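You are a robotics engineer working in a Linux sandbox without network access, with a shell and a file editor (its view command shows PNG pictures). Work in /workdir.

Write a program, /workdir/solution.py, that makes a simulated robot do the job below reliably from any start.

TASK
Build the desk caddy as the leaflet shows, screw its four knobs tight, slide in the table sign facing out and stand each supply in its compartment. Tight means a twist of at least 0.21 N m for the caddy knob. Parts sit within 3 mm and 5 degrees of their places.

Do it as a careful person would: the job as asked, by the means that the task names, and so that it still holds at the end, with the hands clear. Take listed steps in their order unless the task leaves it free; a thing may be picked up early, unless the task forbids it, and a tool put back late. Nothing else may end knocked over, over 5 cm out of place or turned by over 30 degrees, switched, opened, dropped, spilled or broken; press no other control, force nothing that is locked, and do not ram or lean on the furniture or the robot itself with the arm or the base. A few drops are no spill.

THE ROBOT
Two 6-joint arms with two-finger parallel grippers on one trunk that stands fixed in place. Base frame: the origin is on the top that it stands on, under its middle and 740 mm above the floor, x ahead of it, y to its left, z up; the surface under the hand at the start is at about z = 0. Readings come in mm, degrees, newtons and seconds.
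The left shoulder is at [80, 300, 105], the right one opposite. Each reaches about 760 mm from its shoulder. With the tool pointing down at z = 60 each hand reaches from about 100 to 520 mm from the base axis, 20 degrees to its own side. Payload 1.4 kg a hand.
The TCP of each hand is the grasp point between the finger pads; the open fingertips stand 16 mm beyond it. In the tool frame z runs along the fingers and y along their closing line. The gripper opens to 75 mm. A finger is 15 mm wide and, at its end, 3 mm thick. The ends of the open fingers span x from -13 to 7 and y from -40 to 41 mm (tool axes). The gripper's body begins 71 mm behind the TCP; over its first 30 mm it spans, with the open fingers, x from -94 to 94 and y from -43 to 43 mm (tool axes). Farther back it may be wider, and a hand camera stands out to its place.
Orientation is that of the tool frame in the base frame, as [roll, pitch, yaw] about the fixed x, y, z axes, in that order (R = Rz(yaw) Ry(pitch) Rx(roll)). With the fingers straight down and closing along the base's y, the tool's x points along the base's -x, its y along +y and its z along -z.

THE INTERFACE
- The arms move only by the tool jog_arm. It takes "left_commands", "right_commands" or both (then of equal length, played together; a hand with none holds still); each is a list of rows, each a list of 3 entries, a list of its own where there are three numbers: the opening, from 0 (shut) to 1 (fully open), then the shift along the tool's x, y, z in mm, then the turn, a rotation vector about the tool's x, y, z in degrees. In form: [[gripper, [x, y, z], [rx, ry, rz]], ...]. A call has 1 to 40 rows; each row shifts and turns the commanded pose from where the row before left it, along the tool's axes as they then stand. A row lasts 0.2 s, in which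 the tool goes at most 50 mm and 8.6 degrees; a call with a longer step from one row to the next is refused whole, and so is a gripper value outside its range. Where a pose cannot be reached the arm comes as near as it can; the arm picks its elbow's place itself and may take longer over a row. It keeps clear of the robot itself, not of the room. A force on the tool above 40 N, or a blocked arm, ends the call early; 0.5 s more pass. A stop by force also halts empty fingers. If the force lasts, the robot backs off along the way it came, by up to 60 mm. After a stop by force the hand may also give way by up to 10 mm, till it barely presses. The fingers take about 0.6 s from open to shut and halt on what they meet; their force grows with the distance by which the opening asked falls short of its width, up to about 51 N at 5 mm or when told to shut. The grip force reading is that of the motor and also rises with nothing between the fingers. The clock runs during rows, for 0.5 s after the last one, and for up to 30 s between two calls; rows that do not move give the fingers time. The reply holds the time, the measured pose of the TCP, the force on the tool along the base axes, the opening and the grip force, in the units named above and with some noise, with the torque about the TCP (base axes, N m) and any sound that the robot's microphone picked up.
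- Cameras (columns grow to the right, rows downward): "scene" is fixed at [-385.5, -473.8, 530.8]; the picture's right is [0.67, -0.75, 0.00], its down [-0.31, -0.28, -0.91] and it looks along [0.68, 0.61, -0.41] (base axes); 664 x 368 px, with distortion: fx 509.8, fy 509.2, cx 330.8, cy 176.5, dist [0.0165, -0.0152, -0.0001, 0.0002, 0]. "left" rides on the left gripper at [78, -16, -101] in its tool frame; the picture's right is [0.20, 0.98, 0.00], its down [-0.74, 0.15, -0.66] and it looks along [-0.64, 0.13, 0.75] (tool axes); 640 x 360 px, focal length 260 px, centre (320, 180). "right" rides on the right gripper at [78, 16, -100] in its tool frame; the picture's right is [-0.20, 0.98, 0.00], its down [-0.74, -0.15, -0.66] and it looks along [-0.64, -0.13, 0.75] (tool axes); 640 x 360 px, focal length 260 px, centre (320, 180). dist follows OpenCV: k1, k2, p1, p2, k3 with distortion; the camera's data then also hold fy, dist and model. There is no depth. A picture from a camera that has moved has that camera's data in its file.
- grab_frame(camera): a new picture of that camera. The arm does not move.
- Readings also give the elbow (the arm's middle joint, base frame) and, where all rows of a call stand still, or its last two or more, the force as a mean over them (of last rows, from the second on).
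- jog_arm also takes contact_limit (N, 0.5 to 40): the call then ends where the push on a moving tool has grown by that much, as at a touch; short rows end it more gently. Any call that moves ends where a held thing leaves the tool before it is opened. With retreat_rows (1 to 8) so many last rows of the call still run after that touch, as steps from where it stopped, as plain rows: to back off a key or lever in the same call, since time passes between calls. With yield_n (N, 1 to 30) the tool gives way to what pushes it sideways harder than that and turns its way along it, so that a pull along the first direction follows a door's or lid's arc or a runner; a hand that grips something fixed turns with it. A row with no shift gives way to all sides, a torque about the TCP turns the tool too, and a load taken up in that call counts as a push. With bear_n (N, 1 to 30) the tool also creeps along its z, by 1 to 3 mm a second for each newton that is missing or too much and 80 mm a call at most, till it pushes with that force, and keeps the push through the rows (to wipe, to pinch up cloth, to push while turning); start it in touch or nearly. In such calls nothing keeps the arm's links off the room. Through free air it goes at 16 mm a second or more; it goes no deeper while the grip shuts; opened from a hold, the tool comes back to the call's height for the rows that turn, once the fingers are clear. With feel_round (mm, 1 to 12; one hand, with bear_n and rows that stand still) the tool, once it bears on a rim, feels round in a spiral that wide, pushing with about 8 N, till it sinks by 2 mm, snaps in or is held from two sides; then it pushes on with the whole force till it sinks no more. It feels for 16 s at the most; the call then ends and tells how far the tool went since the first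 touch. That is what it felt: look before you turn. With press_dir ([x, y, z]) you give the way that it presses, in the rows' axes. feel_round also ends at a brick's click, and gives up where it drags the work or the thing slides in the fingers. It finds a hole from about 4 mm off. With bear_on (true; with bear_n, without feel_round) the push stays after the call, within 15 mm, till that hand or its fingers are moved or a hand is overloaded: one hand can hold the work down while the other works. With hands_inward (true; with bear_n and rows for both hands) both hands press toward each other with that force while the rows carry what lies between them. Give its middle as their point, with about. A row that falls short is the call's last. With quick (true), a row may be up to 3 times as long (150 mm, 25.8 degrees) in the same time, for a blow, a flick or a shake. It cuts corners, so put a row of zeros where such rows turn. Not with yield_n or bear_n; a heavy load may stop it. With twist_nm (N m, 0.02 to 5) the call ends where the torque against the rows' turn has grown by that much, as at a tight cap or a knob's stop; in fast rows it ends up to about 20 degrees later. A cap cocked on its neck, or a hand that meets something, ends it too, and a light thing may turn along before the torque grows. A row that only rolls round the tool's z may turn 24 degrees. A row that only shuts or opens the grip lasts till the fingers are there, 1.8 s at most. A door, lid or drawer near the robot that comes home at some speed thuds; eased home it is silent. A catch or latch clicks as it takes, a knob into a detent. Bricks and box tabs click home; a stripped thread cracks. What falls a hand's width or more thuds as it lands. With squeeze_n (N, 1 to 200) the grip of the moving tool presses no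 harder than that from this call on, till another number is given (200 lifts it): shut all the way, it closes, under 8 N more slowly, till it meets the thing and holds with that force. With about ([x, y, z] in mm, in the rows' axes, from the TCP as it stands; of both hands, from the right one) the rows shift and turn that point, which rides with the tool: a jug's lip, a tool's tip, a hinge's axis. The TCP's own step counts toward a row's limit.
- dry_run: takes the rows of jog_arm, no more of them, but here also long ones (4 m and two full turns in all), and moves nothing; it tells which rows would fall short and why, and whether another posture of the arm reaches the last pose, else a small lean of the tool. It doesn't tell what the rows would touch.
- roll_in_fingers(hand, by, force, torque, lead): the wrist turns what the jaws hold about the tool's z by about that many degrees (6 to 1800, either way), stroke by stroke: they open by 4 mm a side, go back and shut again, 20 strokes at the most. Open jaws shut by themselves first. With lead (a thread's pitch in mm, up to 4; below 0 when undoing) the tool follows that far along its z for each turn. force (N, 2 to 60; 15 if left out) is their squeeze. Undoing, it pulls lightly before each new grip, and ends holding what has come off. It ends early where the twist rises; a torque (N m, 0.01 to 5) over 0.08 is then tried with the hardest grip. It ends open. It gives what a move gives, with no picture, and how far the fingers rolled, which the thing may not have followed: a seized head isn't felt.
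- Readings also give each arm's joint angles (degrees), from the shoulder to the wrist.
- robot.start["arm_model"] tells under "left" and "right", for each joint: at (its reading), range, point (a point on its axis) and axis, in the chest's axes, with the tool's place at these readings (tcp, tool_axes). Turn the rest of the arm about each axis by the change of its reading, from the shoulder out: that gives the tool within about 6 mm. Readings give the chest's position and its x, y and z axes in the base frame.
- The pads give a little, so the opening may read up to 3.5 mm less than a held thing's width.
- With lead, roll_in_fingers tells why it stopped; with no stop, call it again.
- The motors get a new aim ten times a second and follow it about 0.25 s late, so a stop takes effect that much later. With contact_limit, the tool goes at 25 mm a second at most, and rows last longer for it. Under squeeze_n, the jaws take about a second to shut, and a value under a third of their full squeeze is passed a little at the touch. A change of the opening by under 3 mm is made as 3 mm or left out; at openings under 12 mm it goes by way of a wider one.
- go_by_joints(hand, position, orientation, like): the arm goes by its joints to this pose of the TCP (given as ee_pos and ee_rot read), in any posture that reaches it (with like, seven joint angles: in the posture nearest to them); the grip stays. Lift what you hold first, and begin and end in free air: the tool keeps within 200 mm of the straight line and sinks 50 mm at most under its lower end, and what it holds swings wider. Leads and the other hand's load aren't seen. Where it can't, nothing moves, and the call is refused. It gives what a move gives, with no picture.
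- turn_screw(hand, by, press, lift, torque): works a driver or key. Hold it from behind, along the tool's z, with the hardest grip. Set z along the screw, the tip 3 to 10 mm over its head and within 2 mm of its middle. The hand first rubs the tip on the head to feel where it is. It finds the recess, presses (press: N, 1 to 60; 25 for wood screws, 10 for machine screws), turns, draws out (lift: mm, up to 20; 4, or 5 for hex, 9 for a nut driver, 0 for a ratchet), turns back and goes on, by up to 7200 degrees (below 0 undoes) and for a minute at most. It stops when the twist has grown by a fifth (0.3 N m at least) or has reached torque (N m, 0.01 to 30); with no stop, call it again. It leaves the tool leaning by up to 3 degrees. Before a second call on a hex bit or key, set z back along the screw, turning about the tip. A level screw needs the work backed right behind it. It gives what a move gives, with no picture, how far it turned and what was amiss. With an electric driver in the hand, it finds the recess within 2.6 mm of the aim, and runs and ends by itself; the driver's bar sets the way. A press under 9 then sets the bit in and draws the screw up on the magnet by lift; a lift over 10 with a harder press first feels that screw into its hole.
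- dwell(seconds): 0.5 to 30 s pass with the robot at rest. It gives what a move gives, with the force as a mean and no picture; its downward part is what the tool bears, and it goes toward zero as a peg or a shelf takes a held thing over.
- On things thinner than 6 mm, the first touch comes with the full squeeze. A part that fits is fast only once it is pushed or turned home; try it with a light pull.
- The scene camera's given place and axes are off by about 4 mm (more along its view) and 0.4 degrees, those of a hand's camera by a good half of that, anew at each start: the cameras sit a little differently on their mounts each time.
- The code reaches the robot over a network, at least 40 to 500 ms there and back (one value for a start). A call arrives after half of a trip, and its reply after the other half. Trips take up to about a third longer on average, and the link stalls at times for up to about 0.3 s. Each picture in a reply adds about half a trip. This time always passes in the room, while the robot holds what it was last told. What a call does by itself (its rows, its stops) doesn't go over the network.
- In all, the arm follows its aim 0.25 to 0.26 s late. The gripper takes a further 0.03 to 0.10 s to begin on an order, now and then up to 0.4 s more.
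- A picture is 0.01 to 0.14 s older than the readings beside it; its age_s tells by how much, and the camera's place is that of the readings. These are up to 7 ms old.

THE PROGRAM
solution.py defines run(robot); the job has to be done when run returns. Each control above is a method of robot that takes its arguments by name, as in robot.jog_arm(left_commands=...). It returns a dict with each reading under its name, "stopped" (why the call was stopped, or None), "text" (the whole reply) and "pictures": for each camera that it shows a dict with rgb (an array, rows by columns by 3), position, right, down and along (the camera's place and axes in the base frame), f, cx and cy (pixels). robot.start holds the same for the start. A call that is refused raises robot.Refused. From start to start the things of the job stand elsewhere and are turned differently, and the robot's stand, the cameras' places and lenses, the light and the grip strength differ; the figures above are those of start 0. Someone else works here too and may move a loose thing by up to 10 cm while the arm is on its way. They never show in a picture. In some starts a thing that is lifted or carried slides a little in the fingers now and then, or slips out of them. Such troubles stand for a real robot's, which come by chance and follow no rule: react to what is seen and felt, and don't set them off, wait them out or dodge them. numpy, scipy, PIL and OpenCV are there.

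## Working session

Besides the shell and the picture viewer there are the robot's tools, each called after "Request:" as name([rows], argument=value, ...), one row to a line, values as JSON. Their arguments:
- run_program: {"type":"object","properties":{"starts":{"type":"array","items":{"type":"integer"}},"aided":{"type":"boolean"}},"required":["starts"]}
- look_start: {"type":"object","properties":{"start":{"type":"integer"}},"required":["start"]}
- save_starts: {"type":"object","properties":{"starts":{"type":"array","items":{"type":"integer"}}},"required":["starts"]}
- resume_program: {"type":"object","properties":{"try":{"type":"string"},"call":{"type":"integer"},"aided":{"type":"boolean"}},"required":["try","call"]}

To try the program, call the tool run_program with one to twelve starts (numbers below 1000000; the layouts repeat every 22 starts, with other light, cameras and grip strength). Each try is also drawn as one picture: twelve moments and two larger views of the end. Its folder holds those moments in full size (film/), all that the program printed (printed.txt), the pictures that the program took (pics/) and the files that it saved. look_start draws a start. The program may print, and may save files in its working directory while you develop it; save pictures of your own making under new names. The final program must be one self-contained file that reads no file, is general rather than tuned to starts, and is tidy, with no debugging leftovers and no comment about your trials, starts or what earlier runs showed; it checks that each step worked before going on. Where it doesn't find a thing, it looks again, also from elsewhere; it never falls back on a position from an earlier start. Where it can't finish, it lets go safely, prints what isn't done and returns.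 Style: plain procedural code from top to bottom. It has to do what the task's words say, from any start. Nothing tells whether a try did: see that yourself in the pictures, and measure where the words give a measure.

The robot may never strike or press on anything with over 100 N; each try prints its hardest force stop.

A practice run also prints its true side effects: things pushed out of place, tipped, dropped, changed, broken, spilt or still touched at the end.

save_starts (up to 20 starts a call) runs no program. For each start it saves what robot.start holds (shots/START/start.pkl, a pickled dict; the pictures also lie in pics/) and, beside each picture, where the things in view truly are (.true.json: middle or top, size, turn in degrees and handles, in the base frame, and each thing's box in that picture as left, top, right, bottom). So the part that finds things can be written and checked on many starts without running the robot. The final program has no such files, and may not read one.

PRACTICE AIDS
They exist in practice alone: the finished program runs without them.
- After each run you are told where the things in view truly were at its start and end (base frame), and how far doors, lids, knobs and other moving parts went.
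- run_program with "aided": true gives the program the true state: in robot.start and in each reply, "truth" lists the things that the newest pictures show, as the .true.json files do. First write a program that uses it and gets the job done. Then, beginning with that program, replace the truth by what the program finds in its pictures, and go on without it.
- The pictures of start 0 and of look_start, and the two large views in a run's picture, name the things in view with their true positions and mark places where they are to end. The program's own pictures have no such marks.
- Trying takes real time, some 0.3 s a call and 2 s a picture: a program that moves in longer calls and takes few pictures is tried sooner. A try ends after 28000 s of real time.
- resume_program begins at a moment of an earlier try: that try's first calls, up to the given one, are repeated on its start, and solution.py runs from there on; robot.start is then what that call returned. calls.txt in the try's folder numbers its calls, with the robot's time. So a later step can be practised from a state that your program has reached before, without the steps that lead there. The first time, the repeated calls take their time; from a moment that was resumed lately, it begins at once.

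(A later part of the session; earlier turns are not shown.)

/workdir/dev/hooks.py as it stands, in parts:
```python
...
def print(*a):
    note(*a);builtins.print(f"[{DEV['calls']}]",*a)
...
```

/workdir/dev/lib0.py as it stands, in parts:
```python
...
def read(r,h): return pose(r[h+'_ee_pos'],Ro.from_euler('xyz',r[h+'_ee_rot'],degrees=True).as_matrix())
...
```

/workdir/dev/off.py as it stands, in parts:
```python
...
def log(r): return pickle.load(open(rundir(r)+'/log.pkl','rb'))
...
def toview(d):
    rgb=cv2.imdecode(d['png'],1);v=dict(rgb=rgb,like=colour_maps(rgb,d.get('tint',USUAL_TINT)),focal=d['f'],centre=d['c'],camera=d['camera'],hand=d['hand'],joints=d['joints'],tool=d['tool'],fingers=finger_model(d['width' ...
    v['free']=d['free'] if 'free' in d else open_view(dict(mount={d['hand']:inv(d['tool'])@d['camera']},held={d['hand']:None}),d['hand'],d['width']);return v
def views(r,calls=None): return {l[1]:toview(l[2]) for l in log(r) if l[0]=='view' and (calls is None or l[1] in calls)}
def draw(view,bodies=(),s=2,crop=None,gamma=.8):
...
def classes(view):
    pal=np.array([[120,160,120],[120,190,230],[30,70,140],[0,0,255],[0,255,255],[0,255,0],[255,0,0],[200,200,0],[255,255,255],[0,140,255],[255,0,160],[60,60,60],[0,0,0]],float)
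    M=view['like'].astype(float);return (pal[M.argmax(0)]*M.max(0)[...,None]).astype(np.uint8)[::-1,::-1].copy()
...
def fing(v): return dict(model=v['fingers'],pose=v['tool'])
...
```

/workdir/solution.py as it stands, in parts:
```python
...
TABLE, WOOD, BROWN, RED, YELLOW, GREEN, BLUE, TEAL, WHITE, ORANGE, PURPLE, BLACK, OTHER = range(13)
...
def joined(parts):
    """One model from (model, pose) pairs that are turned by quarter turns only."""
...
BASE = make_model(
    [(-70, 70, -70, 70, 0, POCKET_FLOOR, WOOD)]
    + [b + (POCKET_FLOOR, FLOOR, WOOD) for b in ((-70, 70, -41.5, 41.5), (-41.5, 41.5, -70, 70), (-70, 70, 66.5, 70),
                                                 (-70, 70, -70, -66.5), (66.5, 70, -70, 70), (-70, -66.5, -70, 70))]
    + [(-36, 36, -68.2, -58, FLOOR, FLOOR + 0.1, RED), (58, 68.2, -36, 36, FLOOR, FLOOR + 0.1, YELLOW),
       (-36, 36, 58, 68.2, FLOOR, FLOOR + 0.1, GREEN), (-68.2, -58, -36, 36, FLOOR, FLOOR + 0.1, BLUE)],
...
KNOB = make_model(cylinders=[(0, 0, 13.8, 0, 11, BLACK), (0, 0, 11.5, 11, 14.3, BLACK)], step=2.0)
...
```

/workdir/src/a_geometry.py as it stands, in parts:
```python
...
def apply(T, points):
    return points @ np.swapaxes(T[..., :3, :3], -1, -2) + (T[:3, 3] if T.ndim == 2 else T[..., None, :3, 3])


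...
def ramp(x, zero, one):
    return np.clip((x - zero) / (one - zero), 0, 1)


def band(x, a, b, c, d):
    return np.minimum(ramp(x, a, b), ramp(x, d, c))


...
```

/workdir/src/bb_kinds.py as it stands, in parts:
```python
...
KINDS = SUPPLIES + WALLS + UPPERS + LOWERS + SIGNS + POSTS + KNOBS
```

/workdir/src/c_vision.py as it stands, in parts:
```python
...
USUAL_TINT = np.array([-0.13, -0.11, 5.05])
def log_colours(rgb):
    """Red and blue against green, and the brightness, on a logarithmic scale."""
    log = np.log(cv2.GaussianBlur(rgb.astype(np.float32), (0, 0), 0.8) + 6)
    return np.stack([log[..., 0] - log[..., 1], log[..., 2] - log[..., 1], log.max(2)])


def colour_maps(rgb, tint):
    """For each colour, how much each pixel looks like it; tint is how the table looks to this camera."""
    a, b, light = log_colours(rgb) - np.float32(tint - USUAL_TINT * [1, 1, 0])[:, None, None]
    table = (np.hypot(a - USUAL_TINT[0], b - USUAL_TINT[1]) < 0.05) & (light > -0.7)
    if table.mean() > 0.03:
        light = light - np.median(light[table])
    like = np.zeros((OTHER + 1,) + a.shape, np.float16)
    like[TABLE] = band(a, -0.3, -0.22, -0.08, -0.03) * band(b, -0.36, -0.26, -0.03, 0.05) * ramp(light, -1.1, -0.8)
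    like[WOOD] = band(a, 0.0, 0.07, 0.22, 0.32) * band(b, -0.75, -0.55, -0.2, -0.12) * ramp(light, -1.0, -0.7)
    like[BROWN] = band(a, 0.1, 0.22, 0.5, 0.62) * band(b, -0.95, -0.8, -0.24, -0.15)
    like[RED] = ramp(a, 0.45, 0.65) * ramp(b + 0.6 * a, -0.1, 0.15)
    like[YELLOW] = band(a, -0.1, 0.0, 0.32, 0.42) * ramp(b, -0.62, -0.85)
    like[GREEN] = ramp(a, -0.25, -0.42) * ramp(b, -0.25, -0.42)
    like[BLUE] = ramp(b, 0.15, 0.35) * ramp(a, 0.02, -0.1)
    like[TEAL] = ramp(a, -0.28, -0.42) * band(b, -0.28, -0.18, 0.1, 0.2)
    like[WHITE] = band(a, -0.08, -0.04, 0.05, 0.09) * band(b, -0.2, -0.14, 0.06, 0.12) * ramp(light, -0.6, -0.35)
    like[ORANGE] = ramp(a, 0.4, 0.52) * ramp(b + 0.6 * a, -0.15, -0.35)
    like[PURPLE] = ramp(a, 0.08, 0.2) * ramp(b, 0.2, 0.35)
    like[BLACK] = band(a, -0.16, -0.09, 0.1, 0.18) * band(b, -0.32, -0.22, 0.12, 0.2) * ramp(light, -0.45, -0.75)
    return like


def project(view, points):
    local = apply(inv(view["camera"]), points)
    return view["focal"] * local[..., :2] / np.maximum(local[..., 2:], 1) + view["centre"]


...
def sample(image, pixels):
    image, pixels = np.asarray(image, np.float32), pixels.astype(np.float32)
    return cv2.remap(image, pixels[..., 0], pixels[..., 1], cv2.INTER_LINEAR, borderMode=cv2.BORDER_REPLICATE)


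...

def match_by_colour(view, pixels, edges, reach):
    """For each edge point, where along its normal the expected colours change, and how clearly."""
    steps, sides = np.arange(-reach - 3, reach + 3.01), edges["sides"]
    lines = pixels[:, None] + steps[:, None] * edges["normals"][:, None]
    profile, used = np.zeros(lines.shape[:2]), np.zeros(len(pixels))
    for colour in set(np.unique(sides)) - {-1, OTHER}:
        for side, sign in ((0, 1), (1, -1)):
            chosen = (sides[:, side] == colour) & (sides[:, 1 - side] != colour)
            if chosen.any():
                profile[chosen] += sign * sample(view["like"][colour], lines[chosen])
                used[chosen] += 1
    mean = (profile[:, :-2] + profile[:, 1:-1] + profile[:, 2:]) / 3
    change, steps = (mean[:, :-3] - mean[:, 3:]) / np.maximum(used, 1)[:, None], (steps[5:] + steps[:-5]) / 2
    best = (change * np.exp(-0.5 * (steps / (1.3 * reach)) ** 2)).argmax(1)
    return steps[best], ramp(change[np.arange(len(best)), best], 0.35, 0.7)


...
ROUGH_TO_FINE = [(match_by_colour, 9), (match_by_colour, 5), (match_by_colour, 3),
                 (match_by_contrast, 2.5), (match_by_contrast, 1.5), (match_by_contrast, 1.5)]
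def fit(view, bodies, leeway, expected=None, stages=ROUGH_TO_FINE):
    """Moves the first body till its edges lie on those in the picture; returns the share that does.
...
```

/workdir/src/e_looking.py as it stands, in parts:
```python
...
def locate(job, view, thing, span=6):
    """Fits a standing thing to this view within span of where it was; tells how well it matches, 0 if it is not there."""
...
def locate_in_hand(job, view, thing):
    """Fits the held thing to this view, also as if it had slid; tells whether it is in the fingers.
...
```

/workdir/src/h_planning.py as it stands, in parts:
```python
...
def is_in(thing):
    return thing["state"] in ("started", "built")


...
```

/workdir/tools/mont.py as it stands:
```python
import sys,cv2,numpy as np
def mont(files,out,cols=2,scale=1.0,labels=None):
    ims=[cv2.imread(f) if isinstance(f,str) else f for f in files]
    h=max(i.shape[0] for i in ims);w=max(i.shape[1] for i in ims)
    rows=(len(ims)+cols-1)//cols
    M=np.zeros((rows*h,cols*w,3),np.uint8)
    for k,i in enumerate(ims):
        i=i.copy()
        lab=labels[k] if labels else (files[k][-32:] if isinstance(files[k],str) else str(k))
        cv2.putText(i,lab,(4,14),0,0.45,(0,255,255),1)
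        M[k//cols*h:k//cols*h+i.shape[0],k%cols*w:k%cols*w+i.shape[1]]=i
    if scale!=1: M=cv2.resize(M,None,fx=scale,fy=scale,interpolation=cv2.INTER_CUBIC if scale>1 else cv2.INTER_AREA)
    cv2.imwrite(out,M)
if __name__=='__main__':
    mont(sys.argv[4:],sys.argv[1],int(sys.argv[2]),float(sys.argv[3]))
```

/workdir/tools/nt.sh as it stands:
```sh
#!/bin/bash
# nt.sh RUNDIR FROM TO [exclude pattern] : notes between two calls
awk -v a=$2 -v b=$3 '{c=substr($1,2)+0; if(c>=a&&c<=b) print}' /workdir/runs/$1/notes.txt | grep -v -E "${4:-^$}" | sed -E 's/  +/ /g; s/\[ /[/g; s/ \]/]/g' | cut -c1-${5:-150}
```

View /workdir/runs/029_start0/film.png

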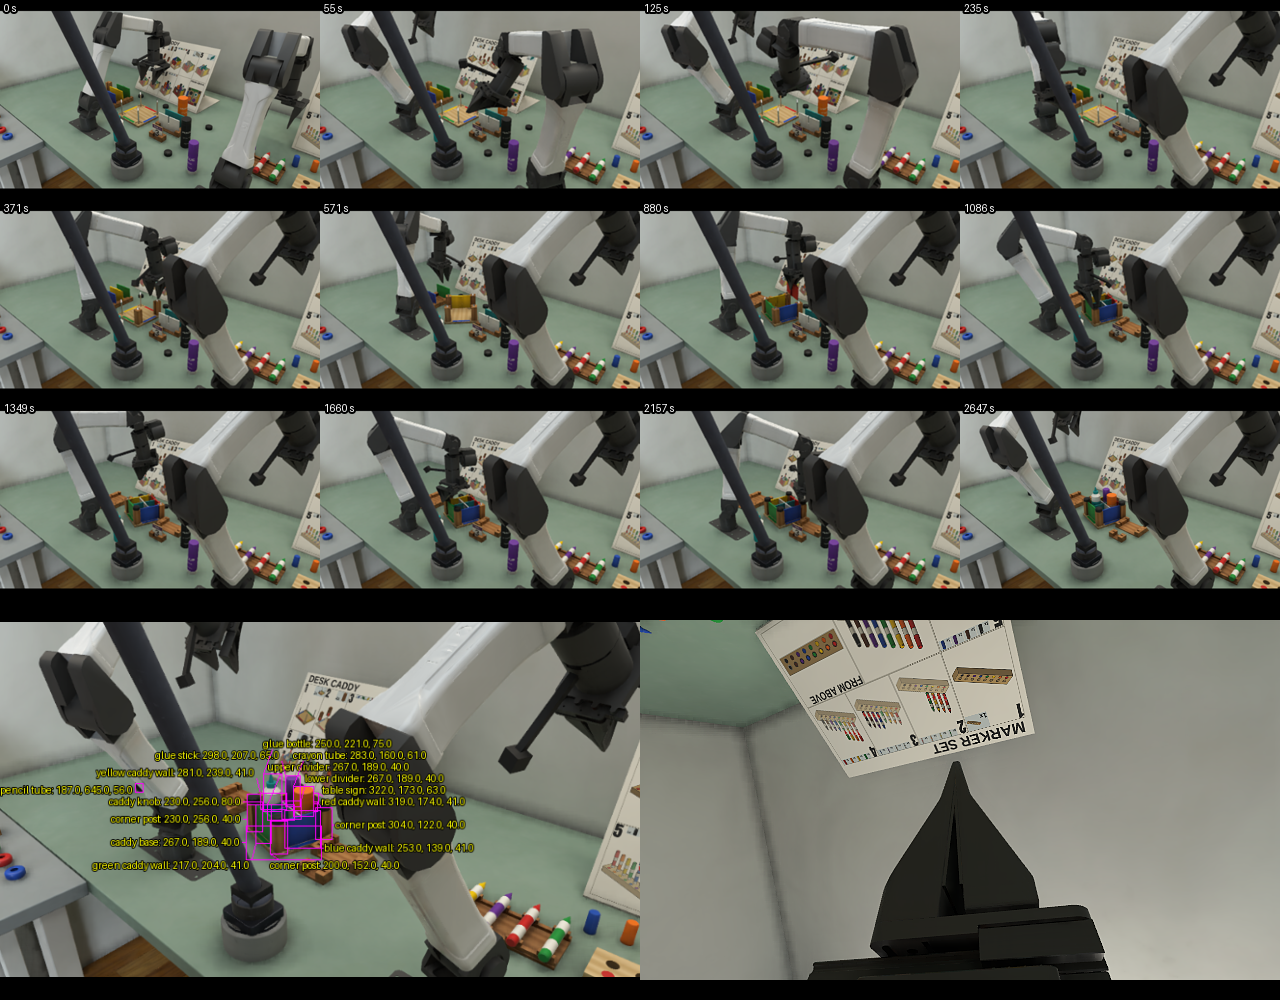

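```bash
cd /workdir && cat > dev/w1.py <<'E'
exec(open('/workdir/dev/off.py').read())
r=sys.argv[1];L=[l for l in log(r) if l[0]=='call'];prev=None
def tr(R,n): return [(t['centre'],t.get('yaw')) for t in R.get('truth') or [] if n in t['name'] and (n!='knob' or t['centre'][2]>50)]
for a,b in zip(sys.argv[2::2],sys.argv[3::2]):
  for l in L:
    if int(a)<=l[1]<=int(b):
        k,R=l[3],l[4];h='right' if 'right_commands' in k else 'left';rows=k.get(h+'_commands',[])
        if l[2]=='jog_arm': print(l[1],'t',R['t'],len(rows),'rows',{x:y for x,y in k.items() if 'comm' not in x},'yaw',R[h+'_ee_rot'][2],'z',R[h+'_ee_pos'][2],'F',R[h+'_wrist_force'][2],'Mz',R[h+'_moment'][2],'w',R[h+'_gripper_width'],(R['stopped'] or '')[:18])
        else: print(l[1],'   look',tr(R,'knob'),tr(R,'base'))
  print()
E
python3 dev/w1.py 029_start0 690 718 985 1004 | cut -c1-190
```

```text
690 t 1280.1 30 rows {'twist_nm': 0.1} yaw 52.7 z 88.6 F 19.8 Mz 0.1 w 26.4 
691 t 1281.6 4 rows {} yaw 52.4 z 89.5 F -0.5 Mz 0.09 w 26.2 
692 t 1282.8 2 rows {} yaw 52.3 z 89.5 F -1.5 Mz 0.06 w 47.2 
693 t 1289.7 31 rows {} yaw -106.1 z 98.5 F 2.1 Mz -0.05 w 47.2 
694    look [] [([275.0, 197.0, 40.0], 65.0)]
695 t 1291.6 4 rows {} yaw -104.7 z 93.1 F 1.7 Mz 0.01 w 47.2 
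696 t 1293.7 6 rows {'squeeze_n': 200} yaw -104.7 z 93.2 F 1.9 Mz 0.01 w 26.6 
697 t 1295.3 5 rows {} yaw -104.5 z 91.9 F 18.6 Mz 0.09 w 26.6 
698 t 1302.4 30 rows {'twist_nm': 0.1} yaw 53.2 z 88.1 F 18.6 Mz 0.04 w 26.4 
699 t 1303.8 4 rows {} yaw 52.8 z 89.1 F -0.3 Mz 0.05 w 26.4 
700 t 1305.1 2 rows {} yaw 52.6 z 89.1 F -0.9 Mz 0.06 w 47.2 
701 t 1311.9 31 rows {} yaw -105.8 z 97.6 F 1.6 Mz -0.09 w 47.2 
702    look [] [([275.0, 197.0, 40.0], 65.0)]
703 t 1313.7 3 rows {} yaw -104.4 z 94.0 F 2.4 Mz 0.06 w 47.2 
704 t 1315.9 6 rows {'squeeze_n': 200} yaw -104.3 z 94.0 F 2.8 Mz 0.01 w 26.6 
705 t 1317.6 5 rows {} yaw -104.2 z 92.0 F 19.3 Mz 0.05 w 26.8 
706 t 1319.7 30 rows {'twist_nm': 0.1} yaw -126.7 z 93.7 F 2.1 Mz -0.13 w 26.8 stopped in row 4 (
707 t 1320.8 2 rows {} yaw -126.8 z 93.7 F 1.6 Mz -0.05 w 26.8 
708 t 1322.0 2 rows {} yaw -126.6 z 93.3 F 1.9 Mz -0.06 w 47.6 
709 t 1323.7 5 rows {} yaw -104.8 z 97.6 F 0.4 Mz -0.01 w 47.6 
710    look [] [([275.0, 198.0, 40.0], 66.0)]
711 t 1325.5 3 rows {} yaw -103.6 z 92.7 F 1.4 Mz -0.05 w 47.6 
712 t 1327.6 6 rows {'squeeze_n': 200} yaw -103.5 z 92.6 F 2.3 Mz -0.06 w 26.8 
713 t 1329.2 5 rows {} yaw -103.5 z 89.9 F 20.9 Mz 0.03 w 26.8 
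714 t 1332.1 14 rows {'twist_nm': 0.26} yaw -124.4 z 90.2 F 0.4 Mz -0.08 w 26.4 stopped in row 7 (
715 t 1333.2 2 rows {} yaw -124.4 z 90.3 F -2.7 Mz -0.06 w 26.4 
716 t 1334.4 2 rows {} yaw -124.4 z 91.4 F -2.1 Mz -0.06 w 47.2 
717 t 1336.1 5 rows {} yaw -124.3 z 134.8 F -3.0 Mz -0.01 w 47.2 
718 t 1341.2 20 rows {} yaw 123.0 z 58.1 F 1.6 Mz 0.04 w 47.2 

985 t 1987.4 30 rows {'twist_nm': 0.1} yaw 81.1 z 87.3 F 12.1 Mz 0.09 w 26.8 
986 t 1988.8 4 rows {} yaw 80.8 z 89.0 F 0.0 Mz 0.05 w 26.8 
987 t 1990.1 2 rows {} yaw 80.8 z 89.1 F -3.0 Mz 0.02 w 47.8 
988 t 1996.9 31 rows {} yaw -77.7 z 91.4 F 0.4 Mz -0.07 w 47.8 
989    look [] [([270.0, 195.0, 40.0], 75.0)]
990 t 1999.6 6 rows {'squeeze_n': 200} yaw -77.7 z 91.4 F -0.4 Mz -0.04 w 26.4 
991 t 2001.3 5 rows {} yaw -77.4 z 89.9 F 14.3 Mz -0.13 w 26.4 
992 t 2002.8 30 rows {'twist_nm': 0.1} yaw -91.9 z 91.1 F 2.1 Mz -0.14 w 26.4 stopped in row 3 (
993 t 2003.9 2 rows {} yaw -92.0 z 91.3 F -3.3 Mz -0.06 w 26.4 
994 t 2005.2 2 rows {} yaw -91.8 z 91.5 F -2.4 Mz -0.08 w 47.4 
995 t 2006.7 4 rows {} yaw -77.0 z 95.4 F 0.2 Mz -0.06 w 47.4 
996    look [] [([270.0, 194.0, 40.0], 76.0)]
997 t 2008.3 3 rows {} yaw -76.6 z 93.4 F 0.8 Mz -0.08 w 47.4 
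998 t 2010.8 6 rows {'squeeze_n': 200} yaw -76.3 z 93.4 F 2.0 Mz -0.05 w 26.8 
999 t 2012.4 5 rows {} yaw -76.2 z 92.2 F 15.6 Mz -0.06 w 26.8 
1000 t 2013.8 14 rows {'twist_nm': 0.26} yaw -84.2 z 92.9 F 1.0 Mz -0.01 w 26.8 stopped in row 3 (
1001 t 2014.8 2 rows {} yaw -84.1 z 93.0 F -0.8 Mz 0.03 w 26.8 
1002 t 2016.1 2 rows {} yaw -84.0 z 92.9 F -0.8 Mz 0.0 w 47.8 
1003 t 2017.8 5 rows {} yaw -84.1 z 135.2 F -2.0 Mz -0.01 w 47.8 
1004 t 2026.5 40 rows {} yaw 18.4 z 85.3 F 2.6 Mz 0.01 w 47.8 
```

```bash
cd /workdir && cat > dev/w2.py <<'E'
exec(open('/workdir/dev/off.py').read())
L=[l for l in log('029_start0') if l[0]=='call']
for l in L:
    R=l[4]
    k=[(t['centre'],t.get('yaw')) for t in R.get('truth') or [] if 'knob' in t['name'] and t['centre'][2]>50]
    if k and l[1]<1135: print(l[1],l[2][:4],k,[t['yaw'] for t in R['truth'] if 'base' in t['name']])
print([l for l in L if l[1]==710][0][4]['truth'][:2]); print([l for l in L if l[1]==709][0][4].keys())
E
python3 dev/w2.py | cut -c1-200 | awk 'NR<14 || NR%4==0' | head -40; tools/nt.sh 029_start0 717 756 "likely|confirm|truth" 150 | head -40
```

```text
600 jog_ [([199.0, 177.0, 109.0], 132.0)] [72.0]
[{'name': 'caddy base', 'centre': [275.0, 198.0, 40.0], 'size': [140.0, 140.0, 80.0], 'yaw': 66.0, 'tilt': 0, 'foot_top_z': [0.0, 81.0]}, {'name': 'corner post', 'centre': [203.0, 171.0, 40.0], 'size'
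dict_keys(['stopped', 'text', 't', 'left_ee_pos', 'left_ee_rot', 'left_wrist_force', 'left_moment', 'left_gripper_width', 'left_finger_force', 'left_joint angles', 'left_elbow', 'right_ee_pos', 'right
[717 1336s] CHECKPOINT before knob
[717 1336s] direct knob 0.71
[717 1336s] choice build left knob 0.71 0.0 [54. 54.] 0.0
[719 1341s] locate knob 0.96 0.86 [-0.17 2.8 1.67 0.52 0.84 0.]
[719 1341s] reach miss [-3.98 -2.6 -16.19 -1.06 -1.63 -0.29]
[721 1344s] locate knob 0.3 0.86 [-0.26 -0.29 3.3 -0.7 -0.38 0.]
[721 1344s] locate knob 0.3 0.86 [-0.26 -0.29 3.3 -0.7 -0.38 0.]
[721 1344s] Trouble: the knob is not where it was
[722 1347s] CHECKPOINT before knob
[735 1368s] locate knob 1.0 0.79 [-2.4 -5.84 1.47 0.22 -0.57 -0.]
[735 1368s] locate knob 0.97 0.74 [0.93 -0.42 -0.44 -0.11 0.42 -0.]
[735 1368s] locate knob 0.99 0.72 [0.35 1.88 -1.2 0.09 0.34 -0.]
[735 1368s] locate knob 0.93 0.81 [0.11 1.72 -1.76 0.05 0.09 -0.]
[735 1368s] locate knob 0.94 0.74 [2.42 0.34 -2.99 -0.1 0.17 0.]
[735 1368s] locate knob 0.82 0.68 [-4.14 -1.87 1.1 0.02 -0.09 0.]
[735 1368s] locate knob 0.0 0.0 [-16. -16. 0. 0. 0. 0.]
[735 1368s] locate knob 0.0 0.0 [6.41 -15.75 -0. 0. -0. -0.]
[735 1368s] locate knob 0.18 0.02 [9.54 -22.66 0.84 0.01 -0.04 -0.]
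[735 1368s] locate knob 0.36 0.95 [-2.12 27.51 -0.28 -0.14 -0.14 -0.]
[735 1368s] locate knob 0.5 0.84 [14.69 -13.99 -0.06 0. -0.07 0.]
[735 1368s] locate knob 0.65 0.18 [19. 23.35 0.16 -0.01 0.08 -0.]
[735 1368s] locate knob 0.35 0.02 [0.52 13.06 0.03 -0.01 -0.02 0.]
[735 1368s] locate knob 0.57 0.86 [14.69 22.21 0.15 -0.06 -0.02 -0.]
[735 1368s] found knob 0.75 [408.47 182.74 0.] -0.0 [0.]
[735 1368s] direct knob 0.9
[735 1368s] choice build left knob 0.9 0.0 [54. -54.] 90.0
[738 1377s] locate knob 0.97 0.84 [-2.51 -2.02 1.33 0.4 0.73 -0.]
[738 1377s] reach miss [3.4 3.06 -12.8 -0.78 -0.57 -1.]
[740 1380s] locate knob 0.26 0.9 [1.77 1.27 5.75 -0.14 -0.57 0.]
[740 1380s] locate knob 0.28 0.9 [1.78 1.27 5.74 -0.14 -0.57 0.]
[740 1380s] Trouble: the knob is not where it was
[741 1383s] CHECKPOINT before knob
[754 1402s] locate knob 0.95 0.84 [-4.21 -6.18 -0.67 -0.53 0.16 0.]
[754 1402s] locate knob 0.97 0.77 [3.86 -0.29 0.21 -0.21 0.42 0.]
[754 1402s] locate knob 0.96 0.76 [-0.66 -0.74 1.26 -0.24 0.47 -0.]
[754 1402s] locate knob 0.91 0.65 [-1.17 -2.23 0.4 -0.12 0.01 -0.]
[754 1402s] locate knob 0.46 0.51 [-17.93 -25.18 0.38 -0.04 0.03 -0.]
[754 1402s] locate knob 0.25 0.17 [8.08 -5.21 -0.27 -0.09 -0.01 -0.]
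[754 1402s] locate knob 0.29 0.05 [-10.77 -5.04 -1.09 -0.14 -0. -0.]
[754 1402s] locate knob 0.26 0.02 [7.3 11.5 0.6 0.03 -0.1 -0.]
```

```bash
cd /workdir && cat > dev/w3.py <<'E'
exec(open('/workdir/dev/off.py').read())
V=views('029_start0',[719,721,738,740,757,759,761,893,895,897,1006,1008,1010]);print(list(V));ims=[]
for c,v in V.items():
    ks=[t for t in v['things'] if t['name']=='knob' and t['state']=='loose'];t=min(ks,key=lambda t:np.linalg.norm((t['pose']-v['tool'])[:3,3]));t['model']=KNOB
    out=[]
    for z in (-3,0,3,6,9):
        T=t['pose'].copy();eye=v['camera'][:3,3];T[:3,3]=eye+(T[:3,3]-eye)*(z-eye[2])/(T[2,3]-eye[2])
        b=dict(t,pose=T);s=fit(v,[b,fing(v)],[9,9,.1,.5,.5,.001]);out.append(round(s,2))
    b=dict(t);s=fit(v,[b,fing(v)],[9,9,9,1,1,.001],stages=ROUGH_TO_FINE[:3]*2+ROUGH_TO_FINE[3:]*2)
    print(c,t['pose'][:3,3],'dist',np.linalg.norm(eye-T[:3,3]).round(),out,'free',round(s,2),b['pose'][:3,3])
    if c in (721,740,761):
        p=project(v,apply(b['pose'],KNOB['points']));m=np.array([639,359])-(p.min(0)+p.max(0))/2
        ims.append(np.vstack([cv2.resize(draw(v,[b,fing(v)],s=5,crop=(m[0],m[1],48,42),gamma=.5),(480,420)),cv2.resize(classes(v)[int(m[1]-42):int(m[1]+42),int(m[0]-48):int(m[0]+48)],(480,420),interpolation=0)]))
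cv2.imwrite('/workdir/v/v2.png',np.hstack(ims))
E
python3 dev/w3.py | sed 's/np.float64//g'
```

```text
[719, 721, 738, 740, 757, 759, 761, 1006, 1008, 1010]
719 [407.27 180.05   0.  ] dist 167.0 [(0.56), (0.87), (0.93), (0.59), (0.4)] free 0.96 [406.96 182.97   1.89]
721 [407.1  182.84   1.67] dist 153.0 [(0.55), (0.17), (0.22), (0.22), (0.25)] free 0.91 [406.5  183.06   2.04]
738 [408.47 182.74   0.  ] dist 166.0 [(0.61), (0.96), (0.96), (0.57), (0.54)] free 0.97 [405.87 180.81   1.47]
740 [405.96 180.72   1.33] dist 153.0 [(0.22), (0.18), (0.23), (0.25), (0.26)] free 0.26 [407.09 182.75   8.73]
757 [406.47 181.24   0.  ] dist 169.0 [(0.66), (0.94), (0.93), (0.59), (0.38)] free 0.97 [406.27 180.22   1.44]
759 [406.27 180.11   1.32] dist 155.0 [(0.55), (0.3), (0.25), (0.15), (0.28)] free 0.97 [407.34 182.78   1.87]
761 [407.33 182.6    1.74] dist 134.0 [(0.21), (0.17), (0.21), (0.18), (0.23)] free 0.24 [407.53 183.1    9.39]
1006 [380.87 -67.58   0.  ] dist 172.0 [(0.49), (0.61), (0.93), (0.91), (0.6)] free 0.97 [378.94 -67.59   4.86]
1008 [378.73 -67.67   4.52] dist 154.0 [(0.47), (0.56), (0.85), (0.89), (0.64)] free 0.95 [381.23 -66.29   5.56]
1010 [381.14 -66.3    5.49] dist 157.0 [(0.44), (0.55), (0.82), (0.89), (0.57)] free 0.91 [381.25 -66.36   5.51]
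```

View /workdir/v/v2.png

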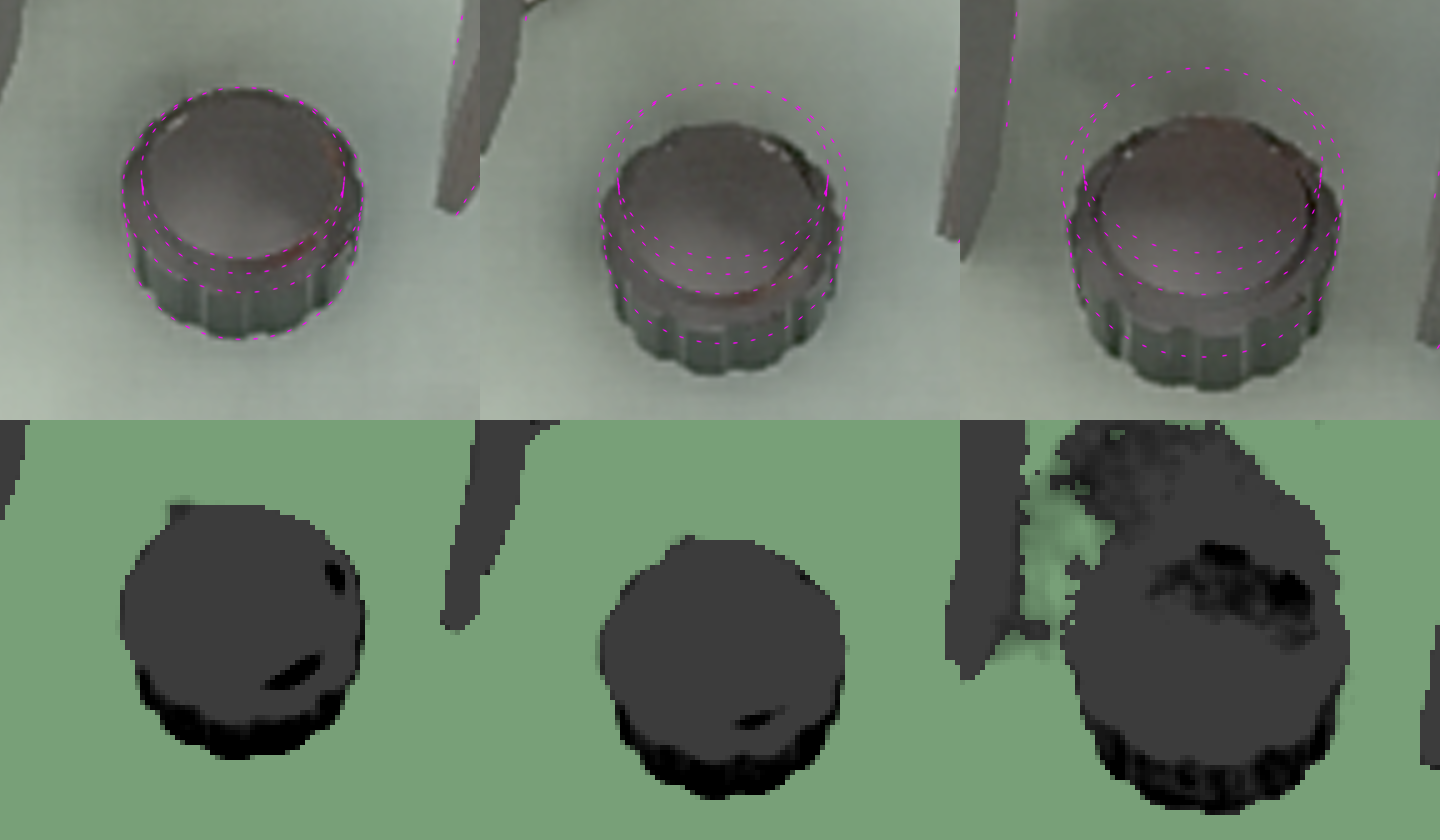

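```bash
cd /workdir && cat > dev/w4.py <<'E'
exec(open('/workdir/dev/off.py').read())
L={l[1]:l[2] for l in log('029_start0') if l[0]=='view'}
for c in (721,740,761,1010):
    v=toview(L[c]);ks=[t for t in v['things'] if t['name']=='knob' and t['state']=='loose'];t=min(ks,key=lambda t:np.linalg.norm((t['pose']-v['tool'])[:3,3]))
    A=log_colours(v['rgb'])-np.float32(L[c]['tint']-USUAL_TINT*[1,1,0])[:,None,None]
    tb=(np.hypot(A[0]-USUAL_TINT[0],A[1]-USUAL_TINT[1])<.05)&(A[2]>-.7);A[2]-=np.median(A[2][tb])
    u,w=project(v,apply(t['pose'],np.array([0,0,7.]))).round().astype(int)
    print(c,tb.mean().round(2));print(A[:,w+40:w-36:-4,u].round(2))
E
python3 dev/w4.py | sed -E 's/  +/ /g'
```

```text
721 0.25
[[-0.11 -0.12 -0.1 -0.1 -0.09 0.03 0.03 0.02 0.04 0.05 0.02 0.01 0.02 0.07 0.01 -0.1 -0.16 -0.15 -0.14]
 [-0.14 -0.15 -0.14 -0.15 -0.14 -0.08 -0.09 -0.06 -0.04 -0.04 -0.05 -0.05 -0.05 -0.06 -0.04 -0.11 -0.1 -0.1 -0.1 ]
 [-0.45 -0.47 -0.58 -0.67 -0.73 -1.59 -1.55 -1.52 -1.45 -1.33 -1.21 -1.1 -1.02 -1.36 -1.46 -1.41 -1.51 -0.69 -0.31]]
740 0.25
[[-0.11 -0.11 -0.11 -0.1 -0.09 0.03 0.05 0.06 0.03 0.02 0.04 0.02 0.02 0.13 0.04 -0.15 -0.17 -0.13 -0.13]
 [-0.14 -0.15 -0.14 -0.15 -0.13 -0.1 -0.08 -0.06 -0.06 -0.06 -0.02 -0.05 -0.03 -0.08 -0.04 -0.1 -0.12 -0.08 -0.09]
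 [-0.45 -0.48 -0.55 -0.64 -0.73 -1.53 -1.62 -1.61 -1.57 -1.56 -1.32 -1.1 -1.04 -1.29 -1.28 -1.49 -1.6 -0.56 -0.37]]
761 0.16
[[-0.08 -0.08 -0.07 -0.05 0.15 0.15 0.14 0.13 0.1 0.04 0.03 0.04 0.02 -0.01 0.02 -0.08 -0.13 -0.16 -0.09]
 [-0.14 -0.14 -0.15 -0.15 -0.1 -0.09 -0.07 -0.07 -0.06 -0.03 -0.03 -0.04 -0.03 -0.04 -0.03 -0.11 -0.14 -0.19 -0.12]
 [-0.95 -0.98 -1.09 -1.19 -1.41 -1.55 -1.53 -1.58 -1.48 -1.35 -1.18 -1.06 -0.96 -1.13 -1.09 -1.34 -1.46 -1.63 -0.39]]
1010 0.57
[[-0.14 -0.14 -0.13 -0.13 -0.1 -0.02 -0.01 -0.02 -0.01 -0.02 -0.02 -0.02 -0.01 -0.02 -0.02 -0.13 -0.16 -0.11 -0.13]
 [-0.12 -0.12 -0.13 -0.12 -0.1 -0.01 0.02 0.02 0.03 0.01 0.01 0.02 0.02 -0.04 0.01 -0.15 -0.15 -0.12 -0.13]
 [-0.42 -0.44 -0.51 -0.56 -0.67 -1.56 -1.43 -1.44 -1.35 -1.24 -1.12 -1.01 -0.94 -1.38 -1.29 -1.42 -1.51 -0.42 -0.26]]
```

```bash
cd /workdir && cat > dev/bench.py <<'E'
exec(open('/workdir/dev/off.py').read())
import time,collections,os
note=lambda *a:None
def with_models(things):
    for t in things[1:]: t.update({a:b for a,b in [k for k in KINDS if k['name']==t['name']][0].items() if a!='signs'})
    b=[(t['model'],t['seat']) for t in things if is_in(t)]
    things[0]['model']=joined([(BASE,np.eye(4))]+b) if b else BASE
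def job_of(v):
    with_models(v['things']);held=[t for t in v['things'] if t['state']=='held']
    return dict(things=v['things'],caddy=v['things'][0],held={v['hand']:held[0] if held else None},racks=[])
if __name__=='__main__' and sys.argv[0].endswith('bench.py'):
  S=collections.defaultdict(list);t0=time.time()
  for r in sys.argv[2:]:
    n=collections.Counter()
    for l in log(r):
        if l[0]!='view' or 'pose' not in l[2]['things'][1]: continue
        d=l[2];held=[t for t in d['things'] if t['state']=='held'];near=[t for t in d['things'] if t['state']=='loose' and np.linalg.norm((t['pose']-d['tool'])[:2,3])<(130 if t['name']=='caddy' else 30) and d['tool'][2,3]<200]
        todo=[t for t in held+near if (n.update([(t['name'],t['state'])]) or True) and n[t['name'],t['state']]%(1 if t['name']=='knob' else 12 if t['name']=='caddy' else 4)==0]
        if not todo: continue
        v=toview(d);job=job_of(v)
        for t in todo:
            if t['state']=='held':
                got=[];note=lambda *a:got.append(a);locate_in_hand(job,v,t);S[t['name']+' held'].append((max(got[0][2:4]),r,l[1]))
            else:
                got=[];note=lambda *a:got.append(a);locate(job,v,t,12);S[t['name']].append((got[-1][2],r,l[1]))
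  pickle.dump(S,open(sys.argv[1],'wb'))
  for k,s in sorted(S.items()):
    x=np.array([a[0] for a in s]);print(k.ljust(20),len(x),'mean',x.mean().round(2),'low',[(round(float(a),2),r[4:],c) for a,r,c in sorted(s)[:3]])
  print(time.time()-t0)
E
python3 dev/bench.py /tmp/b0.pkl 029_start0 028_start15 028_start10 > /tmp/b0.txt 2>&1
python3 - <<'E'
def sub(f,a,b):
    s=open(f).read();assert s.count(a)==1,(f,a[:60]);open(f,'w').write(s.replace(a,b))
C='/workdir/src/c_vision.py'
sub(C,'''    like[BLACK] = band(a, -0.16, -0.09, 0.1, 0.18) * band(b, -0.32, -0.22, 0.12, 0.2) * ramp(light, -0.45, -0.75)
''','''    like[BLACK] = band(b, -0.32, -0.22, 0.12, 0.2) * np.maximum(band(a, -0.14, -0.07, 0.1, 0.18) * ramp(light, -0.45, -0.75),
                                                                band(a, -0.28, -0.2, 0.16, 0.24) * ramp(light, -1.05, -1.3))
''')
sub(C,'''    mean = (profile[:, :-2] + profile[:, 1:-1] + profile[:, 2:]) / 3
    change, steps = (mean[:, :-3] - mean[:, 3:]) / np.maximum(used, 1)[:, None], (steps[5:] + steps[:-5]) / 2
''','''    contrast = np.linalg.norm(fall_along(np.log(sample(view["rgb"], lines) + 6)), axis=2)
    change, steps = fall_along(profile) / np.maximum(used, 1)[:, None] * ramp(contrast, 0.06, 0.18), (steps[5:] + steps[:-5]) / 2
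''')
sub(C,'''def match_by_colour(''','''def fall_along(profiles):
    """By how much each row falls from three values to the next three."""
    mean = (profiles[:, :-2] + profiles[:, 1:-1] + profiles[:, 2:]) / 3
    return mean[:, :-3] - mean[:, 3:]


def match_by_colour(''')
E
python3 dev/bench.py /tmp/b1.pkl 029_start0 028_start15 028_start10 > /tmp/b1.txt 2>&1; paste -d'\n' /tmp/b0.txt /tmp/b1.txt | cut -c1-140
```

```text
blue wall            1 mean 0.97 low [(0.97, 'start10', 289)]
blue wall            1 mean 0.97 low [(0.97, 'start10', 289)]
blue wall held       2 mean 0.82 low [(0.81, 'start10', 298), (0.83, 'start15', 261)]
blue wall held       2 mean 0.82 low [(0.81, 'start10', 298), (0.83, 'start15', 261)]
caddy                19 mean 0.84 low [(0.68, 'start0', 1233), (0.72, 'start0', 857), (0.75, 'start0', 1089)]
caddy                19 mean 0.84 low [(0.68, 'start0', 1233), (0.72, 'start0', 857), (0.75, 'start0', 1089)]
crayon tube          1 mean 0.98 low [(0.98, 'start0', 1241)]
crayon tube          1 mean 0.98 low [(0.98, 'start0', 1241)]
crayon tube held     1 mean 0.53 low [(0.53, 'start0', 1250)]
crayon tube held     1 mean 0.66 low [(0.66, 'start0', 1250)]
glue bottle          1 mean 0.87 low [(0.87, 'start0', 1211)]
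glue bottle          1 mean 0.87 low [(0.87, 'start0', 1211)]
glue bottle held     1 mean 0.75 low [(0.75, 'start0', 1220)]
glue bottle held     1 mean 0.75 low [(0.75, 'start0', 1220)]
glue stick           1 mean 0.75 low [(0.75, 'start0', 1269)]
glue stick           1 mean 0.75 low [(0.75, 'start0', 1269)]
glue stick held      1 mean 0.78 low [(0.78, 'start0', 1278)]
glue stick held      1 mean 0.77 low [(0.77, 'start0', 1278)]
green wall           1 mean 0.94 low [(0.94, 'start15', 282)]
green wall           1 mean 0.94 low [(0.94, 'start15', 282)]
green wall held      3 mean 0.62 low [(0.52, 'start15', 291), (0.64, 'start10', 333), (0.7, 'start10', 344)]
green wall held      3 mean 0.62 low [(0.52, 'start15', 291), (0.64, 'start10', 333), (0.7, 'start10', 344)]
knob                 18 mean 0.83 low [(0.24, 'start0', 761), (0.28, 'start0', 740), (0.3, 'start0', 721)]
knob                 18 mean 0.95 low [(0.89, 'start0', 761), (0.9, 'start0', 1012), (0.91, 'start0', 592)]
knob held            17 mean 0.78 low [(0.64, 'start0', 764), (0.71, 'start0', 905), (0.72, 'start0', 607)]
knob held            17 mean 0.83 low [(0.74, 'start0', 905), (0.74, 'start0', 903), (0.79, 'start0', 764)]
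pencil tube          1 mean 0.97 low [(0.97, 'start0', 1301)]
pencil tube          1 mean 0.97 low [(0.97, 'start0', 1301)]
pencil tube held     1 mean 0.87 low [(0.87, 'start0', 1319)]
pencil tube held     1 mean 0.87 low [(0.87, 'start0', 1319)]
post                 6 mean 0.95 low [(0.9, 'start15', 191), (0.9, 'start15', 155), (0.93, 'start15', 119)]
post                 6 mean 0.95 low [(0.9, 'start15', 191), (0.9, 'start15', 155), (0.93, 'start15', 119)]
post held            10 mean 0.9 low [(0.86, 'start10', 191), (0.87, 'start10', 234), (0.88, 'start10', 125)]
post held            10 mean 0.9 low [(0.86, 'start10', 191), (0.87, 'start10', 234), (0.88, 'start10', 125)]
red wall             18 mean 0.85 low [(0.77, 'start15', 447), (0.79, 'start10', 429), (0.79, 'start15', 439)]
red wall             18 mean 0.84 low [(0.77, 'start15', 447), (0.78, 'start10', 429), (0.79, 'start15', 439)]
red wall held        12 mean 0.79 low [(0.75, 'start15', 635), (0.76, 'start15', 523), (0.76, 'start15', 567)]
red wall held        12 mean 0.79 low [(0.75, 'start15', 635), (0.76, 'start15', 547), (0.76, 'start15', 567)]
table sign           1 mean 0.55 low [(0.55, 'start0', 1138)]
table sign           1 mean 0.54 low [(0.54, 'start0', 1138)]
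table sign held      3 mean 0.6 low [(0.59, 'start0', 1155), (0.6, 'start0', 1187), (0.61, 'start0', 1171)]
table sign held      3 mean 0.6 low [(0.6, 'start0', 1155), (0.6, 'start0', 1187), (0.61, 'start0', 1171)]
yellow wall held     1 mean 0.89 low [(0.89, 'start15', 326)]
yellow wall held     1 mean 0.89 low [(0.89, 'start15', 326)]
23.590599298477173
23.662803888320923
```

```bash
cd /workdir && tools/nt.sh 029_start0 1128 1203 "locate caddy|CHECK|direct|settle" 150 | head -75; cat > dev/w5.py <<'E'
exec(open('/workdir/dev/bench.py').read())
r=sys.argv[1];name=sys.argv[2];V=views(r,[int(c) for c in sys.argv[3].split(',')]);ims=[];s=int(sys.argv[4]) if len(sys.argv)>4 else 4
for c,v in V.items():
    job=job_of(v);t=min([t for t in v['things'] if t['name']==name and 'pose' in t],key=lambda t:np.linalg.norm((t['pose']-v['tool'])[:3,3]))
    if t['state']=='held': locate_in_hand(job,v,t)
    else: locate(job,v,t,12)
    p=project(v,apply(t['pose'],t['model']['points']));a,b=180//s,240//s;m=np.clip(np.array([639,359])-(p.min(0)+p.max(0))/2,[a,b],[640-a,360-b])
    im=np.vstack([cv2.resize(draw(v,B,s=s,crop=(m[0],m[1],a,b),gamma=.7),(360,480)) for B in ([],[t,fing(v)])]);cv2.putText(im,str(c),(5,20),0,.7,(0,255,255),2);ims.append(im)
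cv2.imwrite('/workdir/v/v2.png',np.hstack(ims))
E
python3 dev/w5.py 029_start0 "table sign" 1130,1138,1146,1155
```

```text
[1128 2329s] choice build left table sign 1.36 0.0 [0. -58.45] 0.0
[1130 2334s] signs [-2.59 0.] [0. -4.88]
[1130 2334s] locate table sign 0.49 0.3 [14.77 -6.91 -1.13 0.56 0.82 -18.59]
[1131 2336s] choice build left table sign 1.41 0.0 [0. -58.45] 0.0
[1133 2337s] signs [-0.41 0.] [-2.59 -4.88]
[1133 2337s] locate table sign 0.73 0.96 [-12.47 2.45 -1.1 -0.26 -1.01 20.12]
[1134 2339s] choice build left table sign 1.37 0.0 [0. -58.45] 0.0
[1136 2340s] signs [0. -2.98] [-3.01 -4.88]
[1136 2340s] locate table sign 0.85 0.71 [-2.74 0.41 4.31 -1.36 -0.62 -1.22]
[1136 2340s] reach miss [-4.89 -3.01 -13.25 -1.47 1.22 -0.38]
[1138 2343s] signs [0. -3.] [-3.01 -7.85]
[1138 2343s] locate table sign 0.88 0.78 [-0.14 -1.28 0.81 -0.14 0.51 -0.27]
[1138 2343s] reach miss [-0.91 2.97 2.33 -0.29 -0.65 -0.1]
[1140 2346s] signs [0. -3.] [-3.01 -10.85]
[1140 2346s] locate table sign 0.89 0.75 [-0.04 -0.38 0.02 -0.15 0.15 0.06]
[1140 2346s] reach miss [1.89 0.49 0.9 -0.1 -0.01 0.13]
[1146 2353s] signs [0. -3.] [-3.01 -13.85]
[1146 2353s] locate table sign 0.92 0.69 [-0.99 0.72 -0.85 -0.08 -0.02 0.22]
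[1146 2353s] at grasp [-3.1 0.87 -3.02 -0.31 -0.8 0.07]
[1147 2356s] width 2.0 3
[1149 2357s] in hand table sign 0.6 0.6 [1.14 0.48 0.01 0.51 -1.32 -0.16] [1.14 0.48 0.01 0.51 -1.32 -0.16]
[1151 2364s] in hand table sign 0.62 0.62 [-2.14 -1.03 0.21 -1.06 0.67 0.06] [-1.01 -0.54 0.16 -0.54 -0.65 -0.11]
[1153 2366s] in hand table sign 0.63 0.63 [-0.19 -0.02 0.18 -0.01 0.09 0.07] [-0.19 -0.56 0.18 -0.56 0.09 -0.04]
[1153 2366s] line up miss [-0.75 -1.44 -1.57 -0.28 -0.12 0.26]
[1155 2369s] in hand table sign 0.58 0.6 [-0.22 0.01 0.14 0.02 0.12 0.06] [-0.32 -0.54 0.24 -0.53 0.16 -0.02]
[1155 2369s] line up miss [0.03 0.01 0.85 0.02 0.24 -0.]
[1156 2372s] corners -1.73 [0.81 0.75] [0.02 8.62] [3.1, 0.4, 8.6]
[1157 2376s] corners -2.22 [0.7 0.64] [0.2 8.88] [0.8, -1.3, 6.1]
[1158 2378s] lower 46.3 [-2.2 1.44 42.24 0.09 10.53 0.06] [-3.8, 1.5, -2.1]
[1160 2382s] in hand table sign 0.59 0.61 [0.01 0.02 0.07 0.04 -0.02 -0.02] [-0.19 -0.52 0.25 -0.5 0.07 -0.06]
[1160 2382s] line up miss [-1.7 2.28 0.84 0.31 0.45 -0.06]
[1162 2384s] in hand table sign 0.57 0.58 [0.09 0.03 -0.02 0.02 -0.07 0.01] [-0.1 -0.51 0.18 -0.52 0.02 -0.03]
[1162 2384s] line up miss [-1.08 1.68 -0.47 0.24 0.21 0.08]
[1164 2387s] in hand table sign 0.6 0.62 [-0.23 -0. 0.02 0.03 0.24 -0.08] [-0.41 -0.54 0.2 -0.5 0.31 -0.12]
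[1164 2387s] line up miss [-0.88 0.14 -0.33 0.04 0.01 -0.05]
[1165 2390s] corners -2.58 [0.29 0.25] [-5.68 2.31] [0.5, -2.0, 1.2]
[1166 2392s] corners -0.81 [-0.31 -0.44] [-0.03 0.32] [3.1, -0.1, 9.0]
[1167 2396s] corners -0.35 [-0.81 -1.44] [0.24 0.29] [-0.1, 1.0, 6.8]
[1168 2397s] corners -0.86 [-1.15 -1.61] [0.19 0.16] [3.0, -1.1, 9.9]
[1169 2400s] lower 46.3 [0.86 2.46 40.64 0.48 0.2 -0.49] [-2.3, 0.6, -2.2]
[1171 2402s] in hand table sign 0.59 0.61 [0.06 -0. 0.03 -0.01 -0.11 0.02] [-0.14 -0.54 0.23 -0.53 -0.02 -0.01]
[1171 2402s] line up miss [1.08 0.17 -0.11 0.35 -0.43 -0.14]
[1173 2405s] in hand table sign 0.59 0.58 [0.06 0. -0.02 -0.02 -0.09 0.05] [-0.13 -0.54 0.21 -0.54 -0.02 0.02]
[1173 2405s] line up miss [0.92 -0.26 1.27 0. -0.24 -0.22]
[1174 2407s] corners -0.43 [-0.42 -0.47] [-0.02 8.27] [2.8, 0.3, 6.2]
[1175 2412s] corners -1.06 [-0.54 -0.51] [-0.05 8.39] [1.9, 0.8, 6.8]
[1176 2414s] lower 46.3 [-1.1 1.72 42.45 -0.08 10.25 0.04] [-4.2, 0.4, -2.5]
[1178 2417s] in hand table sign 0.61 0.6 [-0.45 -0.06 0.08 -0.04 0.36 -0.] [-0.58 -0.6 0.28 -0.56 0.38 -0.04]
[1178 2417s] line up miss [-1.87 0.86 0.57 0.1 0.43 0.03]
[1180 2420s] in hand table sign 0.65 0.65 [-0.84 -0.16 0.19 -0.14 0.65 0.14] [-0.97 -0.69 0.4 -0.68 0.66 0.11]
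[1180 2420s] line up miss [-0.65 0.28 0.45 0.03 0.47 -0.16]
[1181 2423s] corners -1.58 [0.71 0.59] [-7.05 0.73] [1.6, -1.0, 3.4]
[1182 2425s] corners -0.13 [0.22 0.36] [0.12 0.47] [1.2, -0.1, 7.8]
[1183 2428s] corners 0.03 [0.22 -0.4] [0.54 0.37] [2.0, -1.2, 8.4]
[1184 2430s] corners -0.17 [0.18 -0.44] [0.15 -0.02] [2.8, -0.6, 10.5]
[1185 2432s] lower 46.3 [0.04 1.74 42.25 -0. 0.35 -0.66] [-3.9, 0.5, -2.9]
[1187 2434s] in hand table sign 0.6 0.6 [0.33 0.01 -0.02 0.01 -0.41 -0.01] [-0.08 -0.53 0.2 -0.53 -0.09 -0.02]
[1187 2434s] line up miss [1.63 0.84 -0.95 0.14 -0.38 0.13]
[1189 2437s] in hand table sign 0.64 0.63 [0.04 -0.11 0.07 -0.07 -0.1 -0.1] [-0.1 -0.65 0.3 -0.61 -0.12 -0.12]
[1189 2437s] line up miss [2.03 0.1 -0.52 0.03 -0.05 -0.02]
[1191 2440s] in hand table sign 0.63 0.63 [0.03 -0.06 0.07 -0.04 -0.12 -0.12] [-0.1 -0.66 0.35 -0.6 -0.14 -0.14]
[1191 2440s] line up miss [1.85 0.13 1.06 -0.26 -0.27 0.09]
[1193 2443s] in hand table sign 0.59 0.59 [-0.01 0.12 -0.08 0.09 0. 0.01] [-0.1 -0.53 0.23 -0.51 -0.09 -0.03]
[1193 2443s] line up miss [0.36 0.78 0.45 -0.11 -0.09 0.16]
[1194 2445s] corners -1.7 [0.21 0.24] [-5.61 2.4] [0.8, -0.3, 1.2]
[1195 2448s] corners -1.05 [0.67 1.05] [-13.16 -11.85] [1.2, 0.0, 0.0]
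[1196 2449s] corners -2.02 [0.38 0.66] [-13.61 -12.63] [2.1, 1.0, 1.6]
[1197 2450s] lower 18.2 [-1.07 0.75 14.38 0.63 1.17 -0.45] [2.0, 0.4, 1.2]
[1198 2452s] lower 11.1 [-1.37 0.47 7.59 0.52 1.07 -0.34] [3.3, 0.7, 0.8]
[1199 2453s] lower 1.0 [-1.24 0.17 1.01 0.22 1.06 -0.33] [4.5, -0.3, 3.6]
[1203 2457s] seated table sign 0.96 0.56 [-0.08 0.12 0.17 0.81 -0.21 0.1]
[1203 2457s] choice build left glue bottle 2.8 15.0 [25. 25.] -30.0
```

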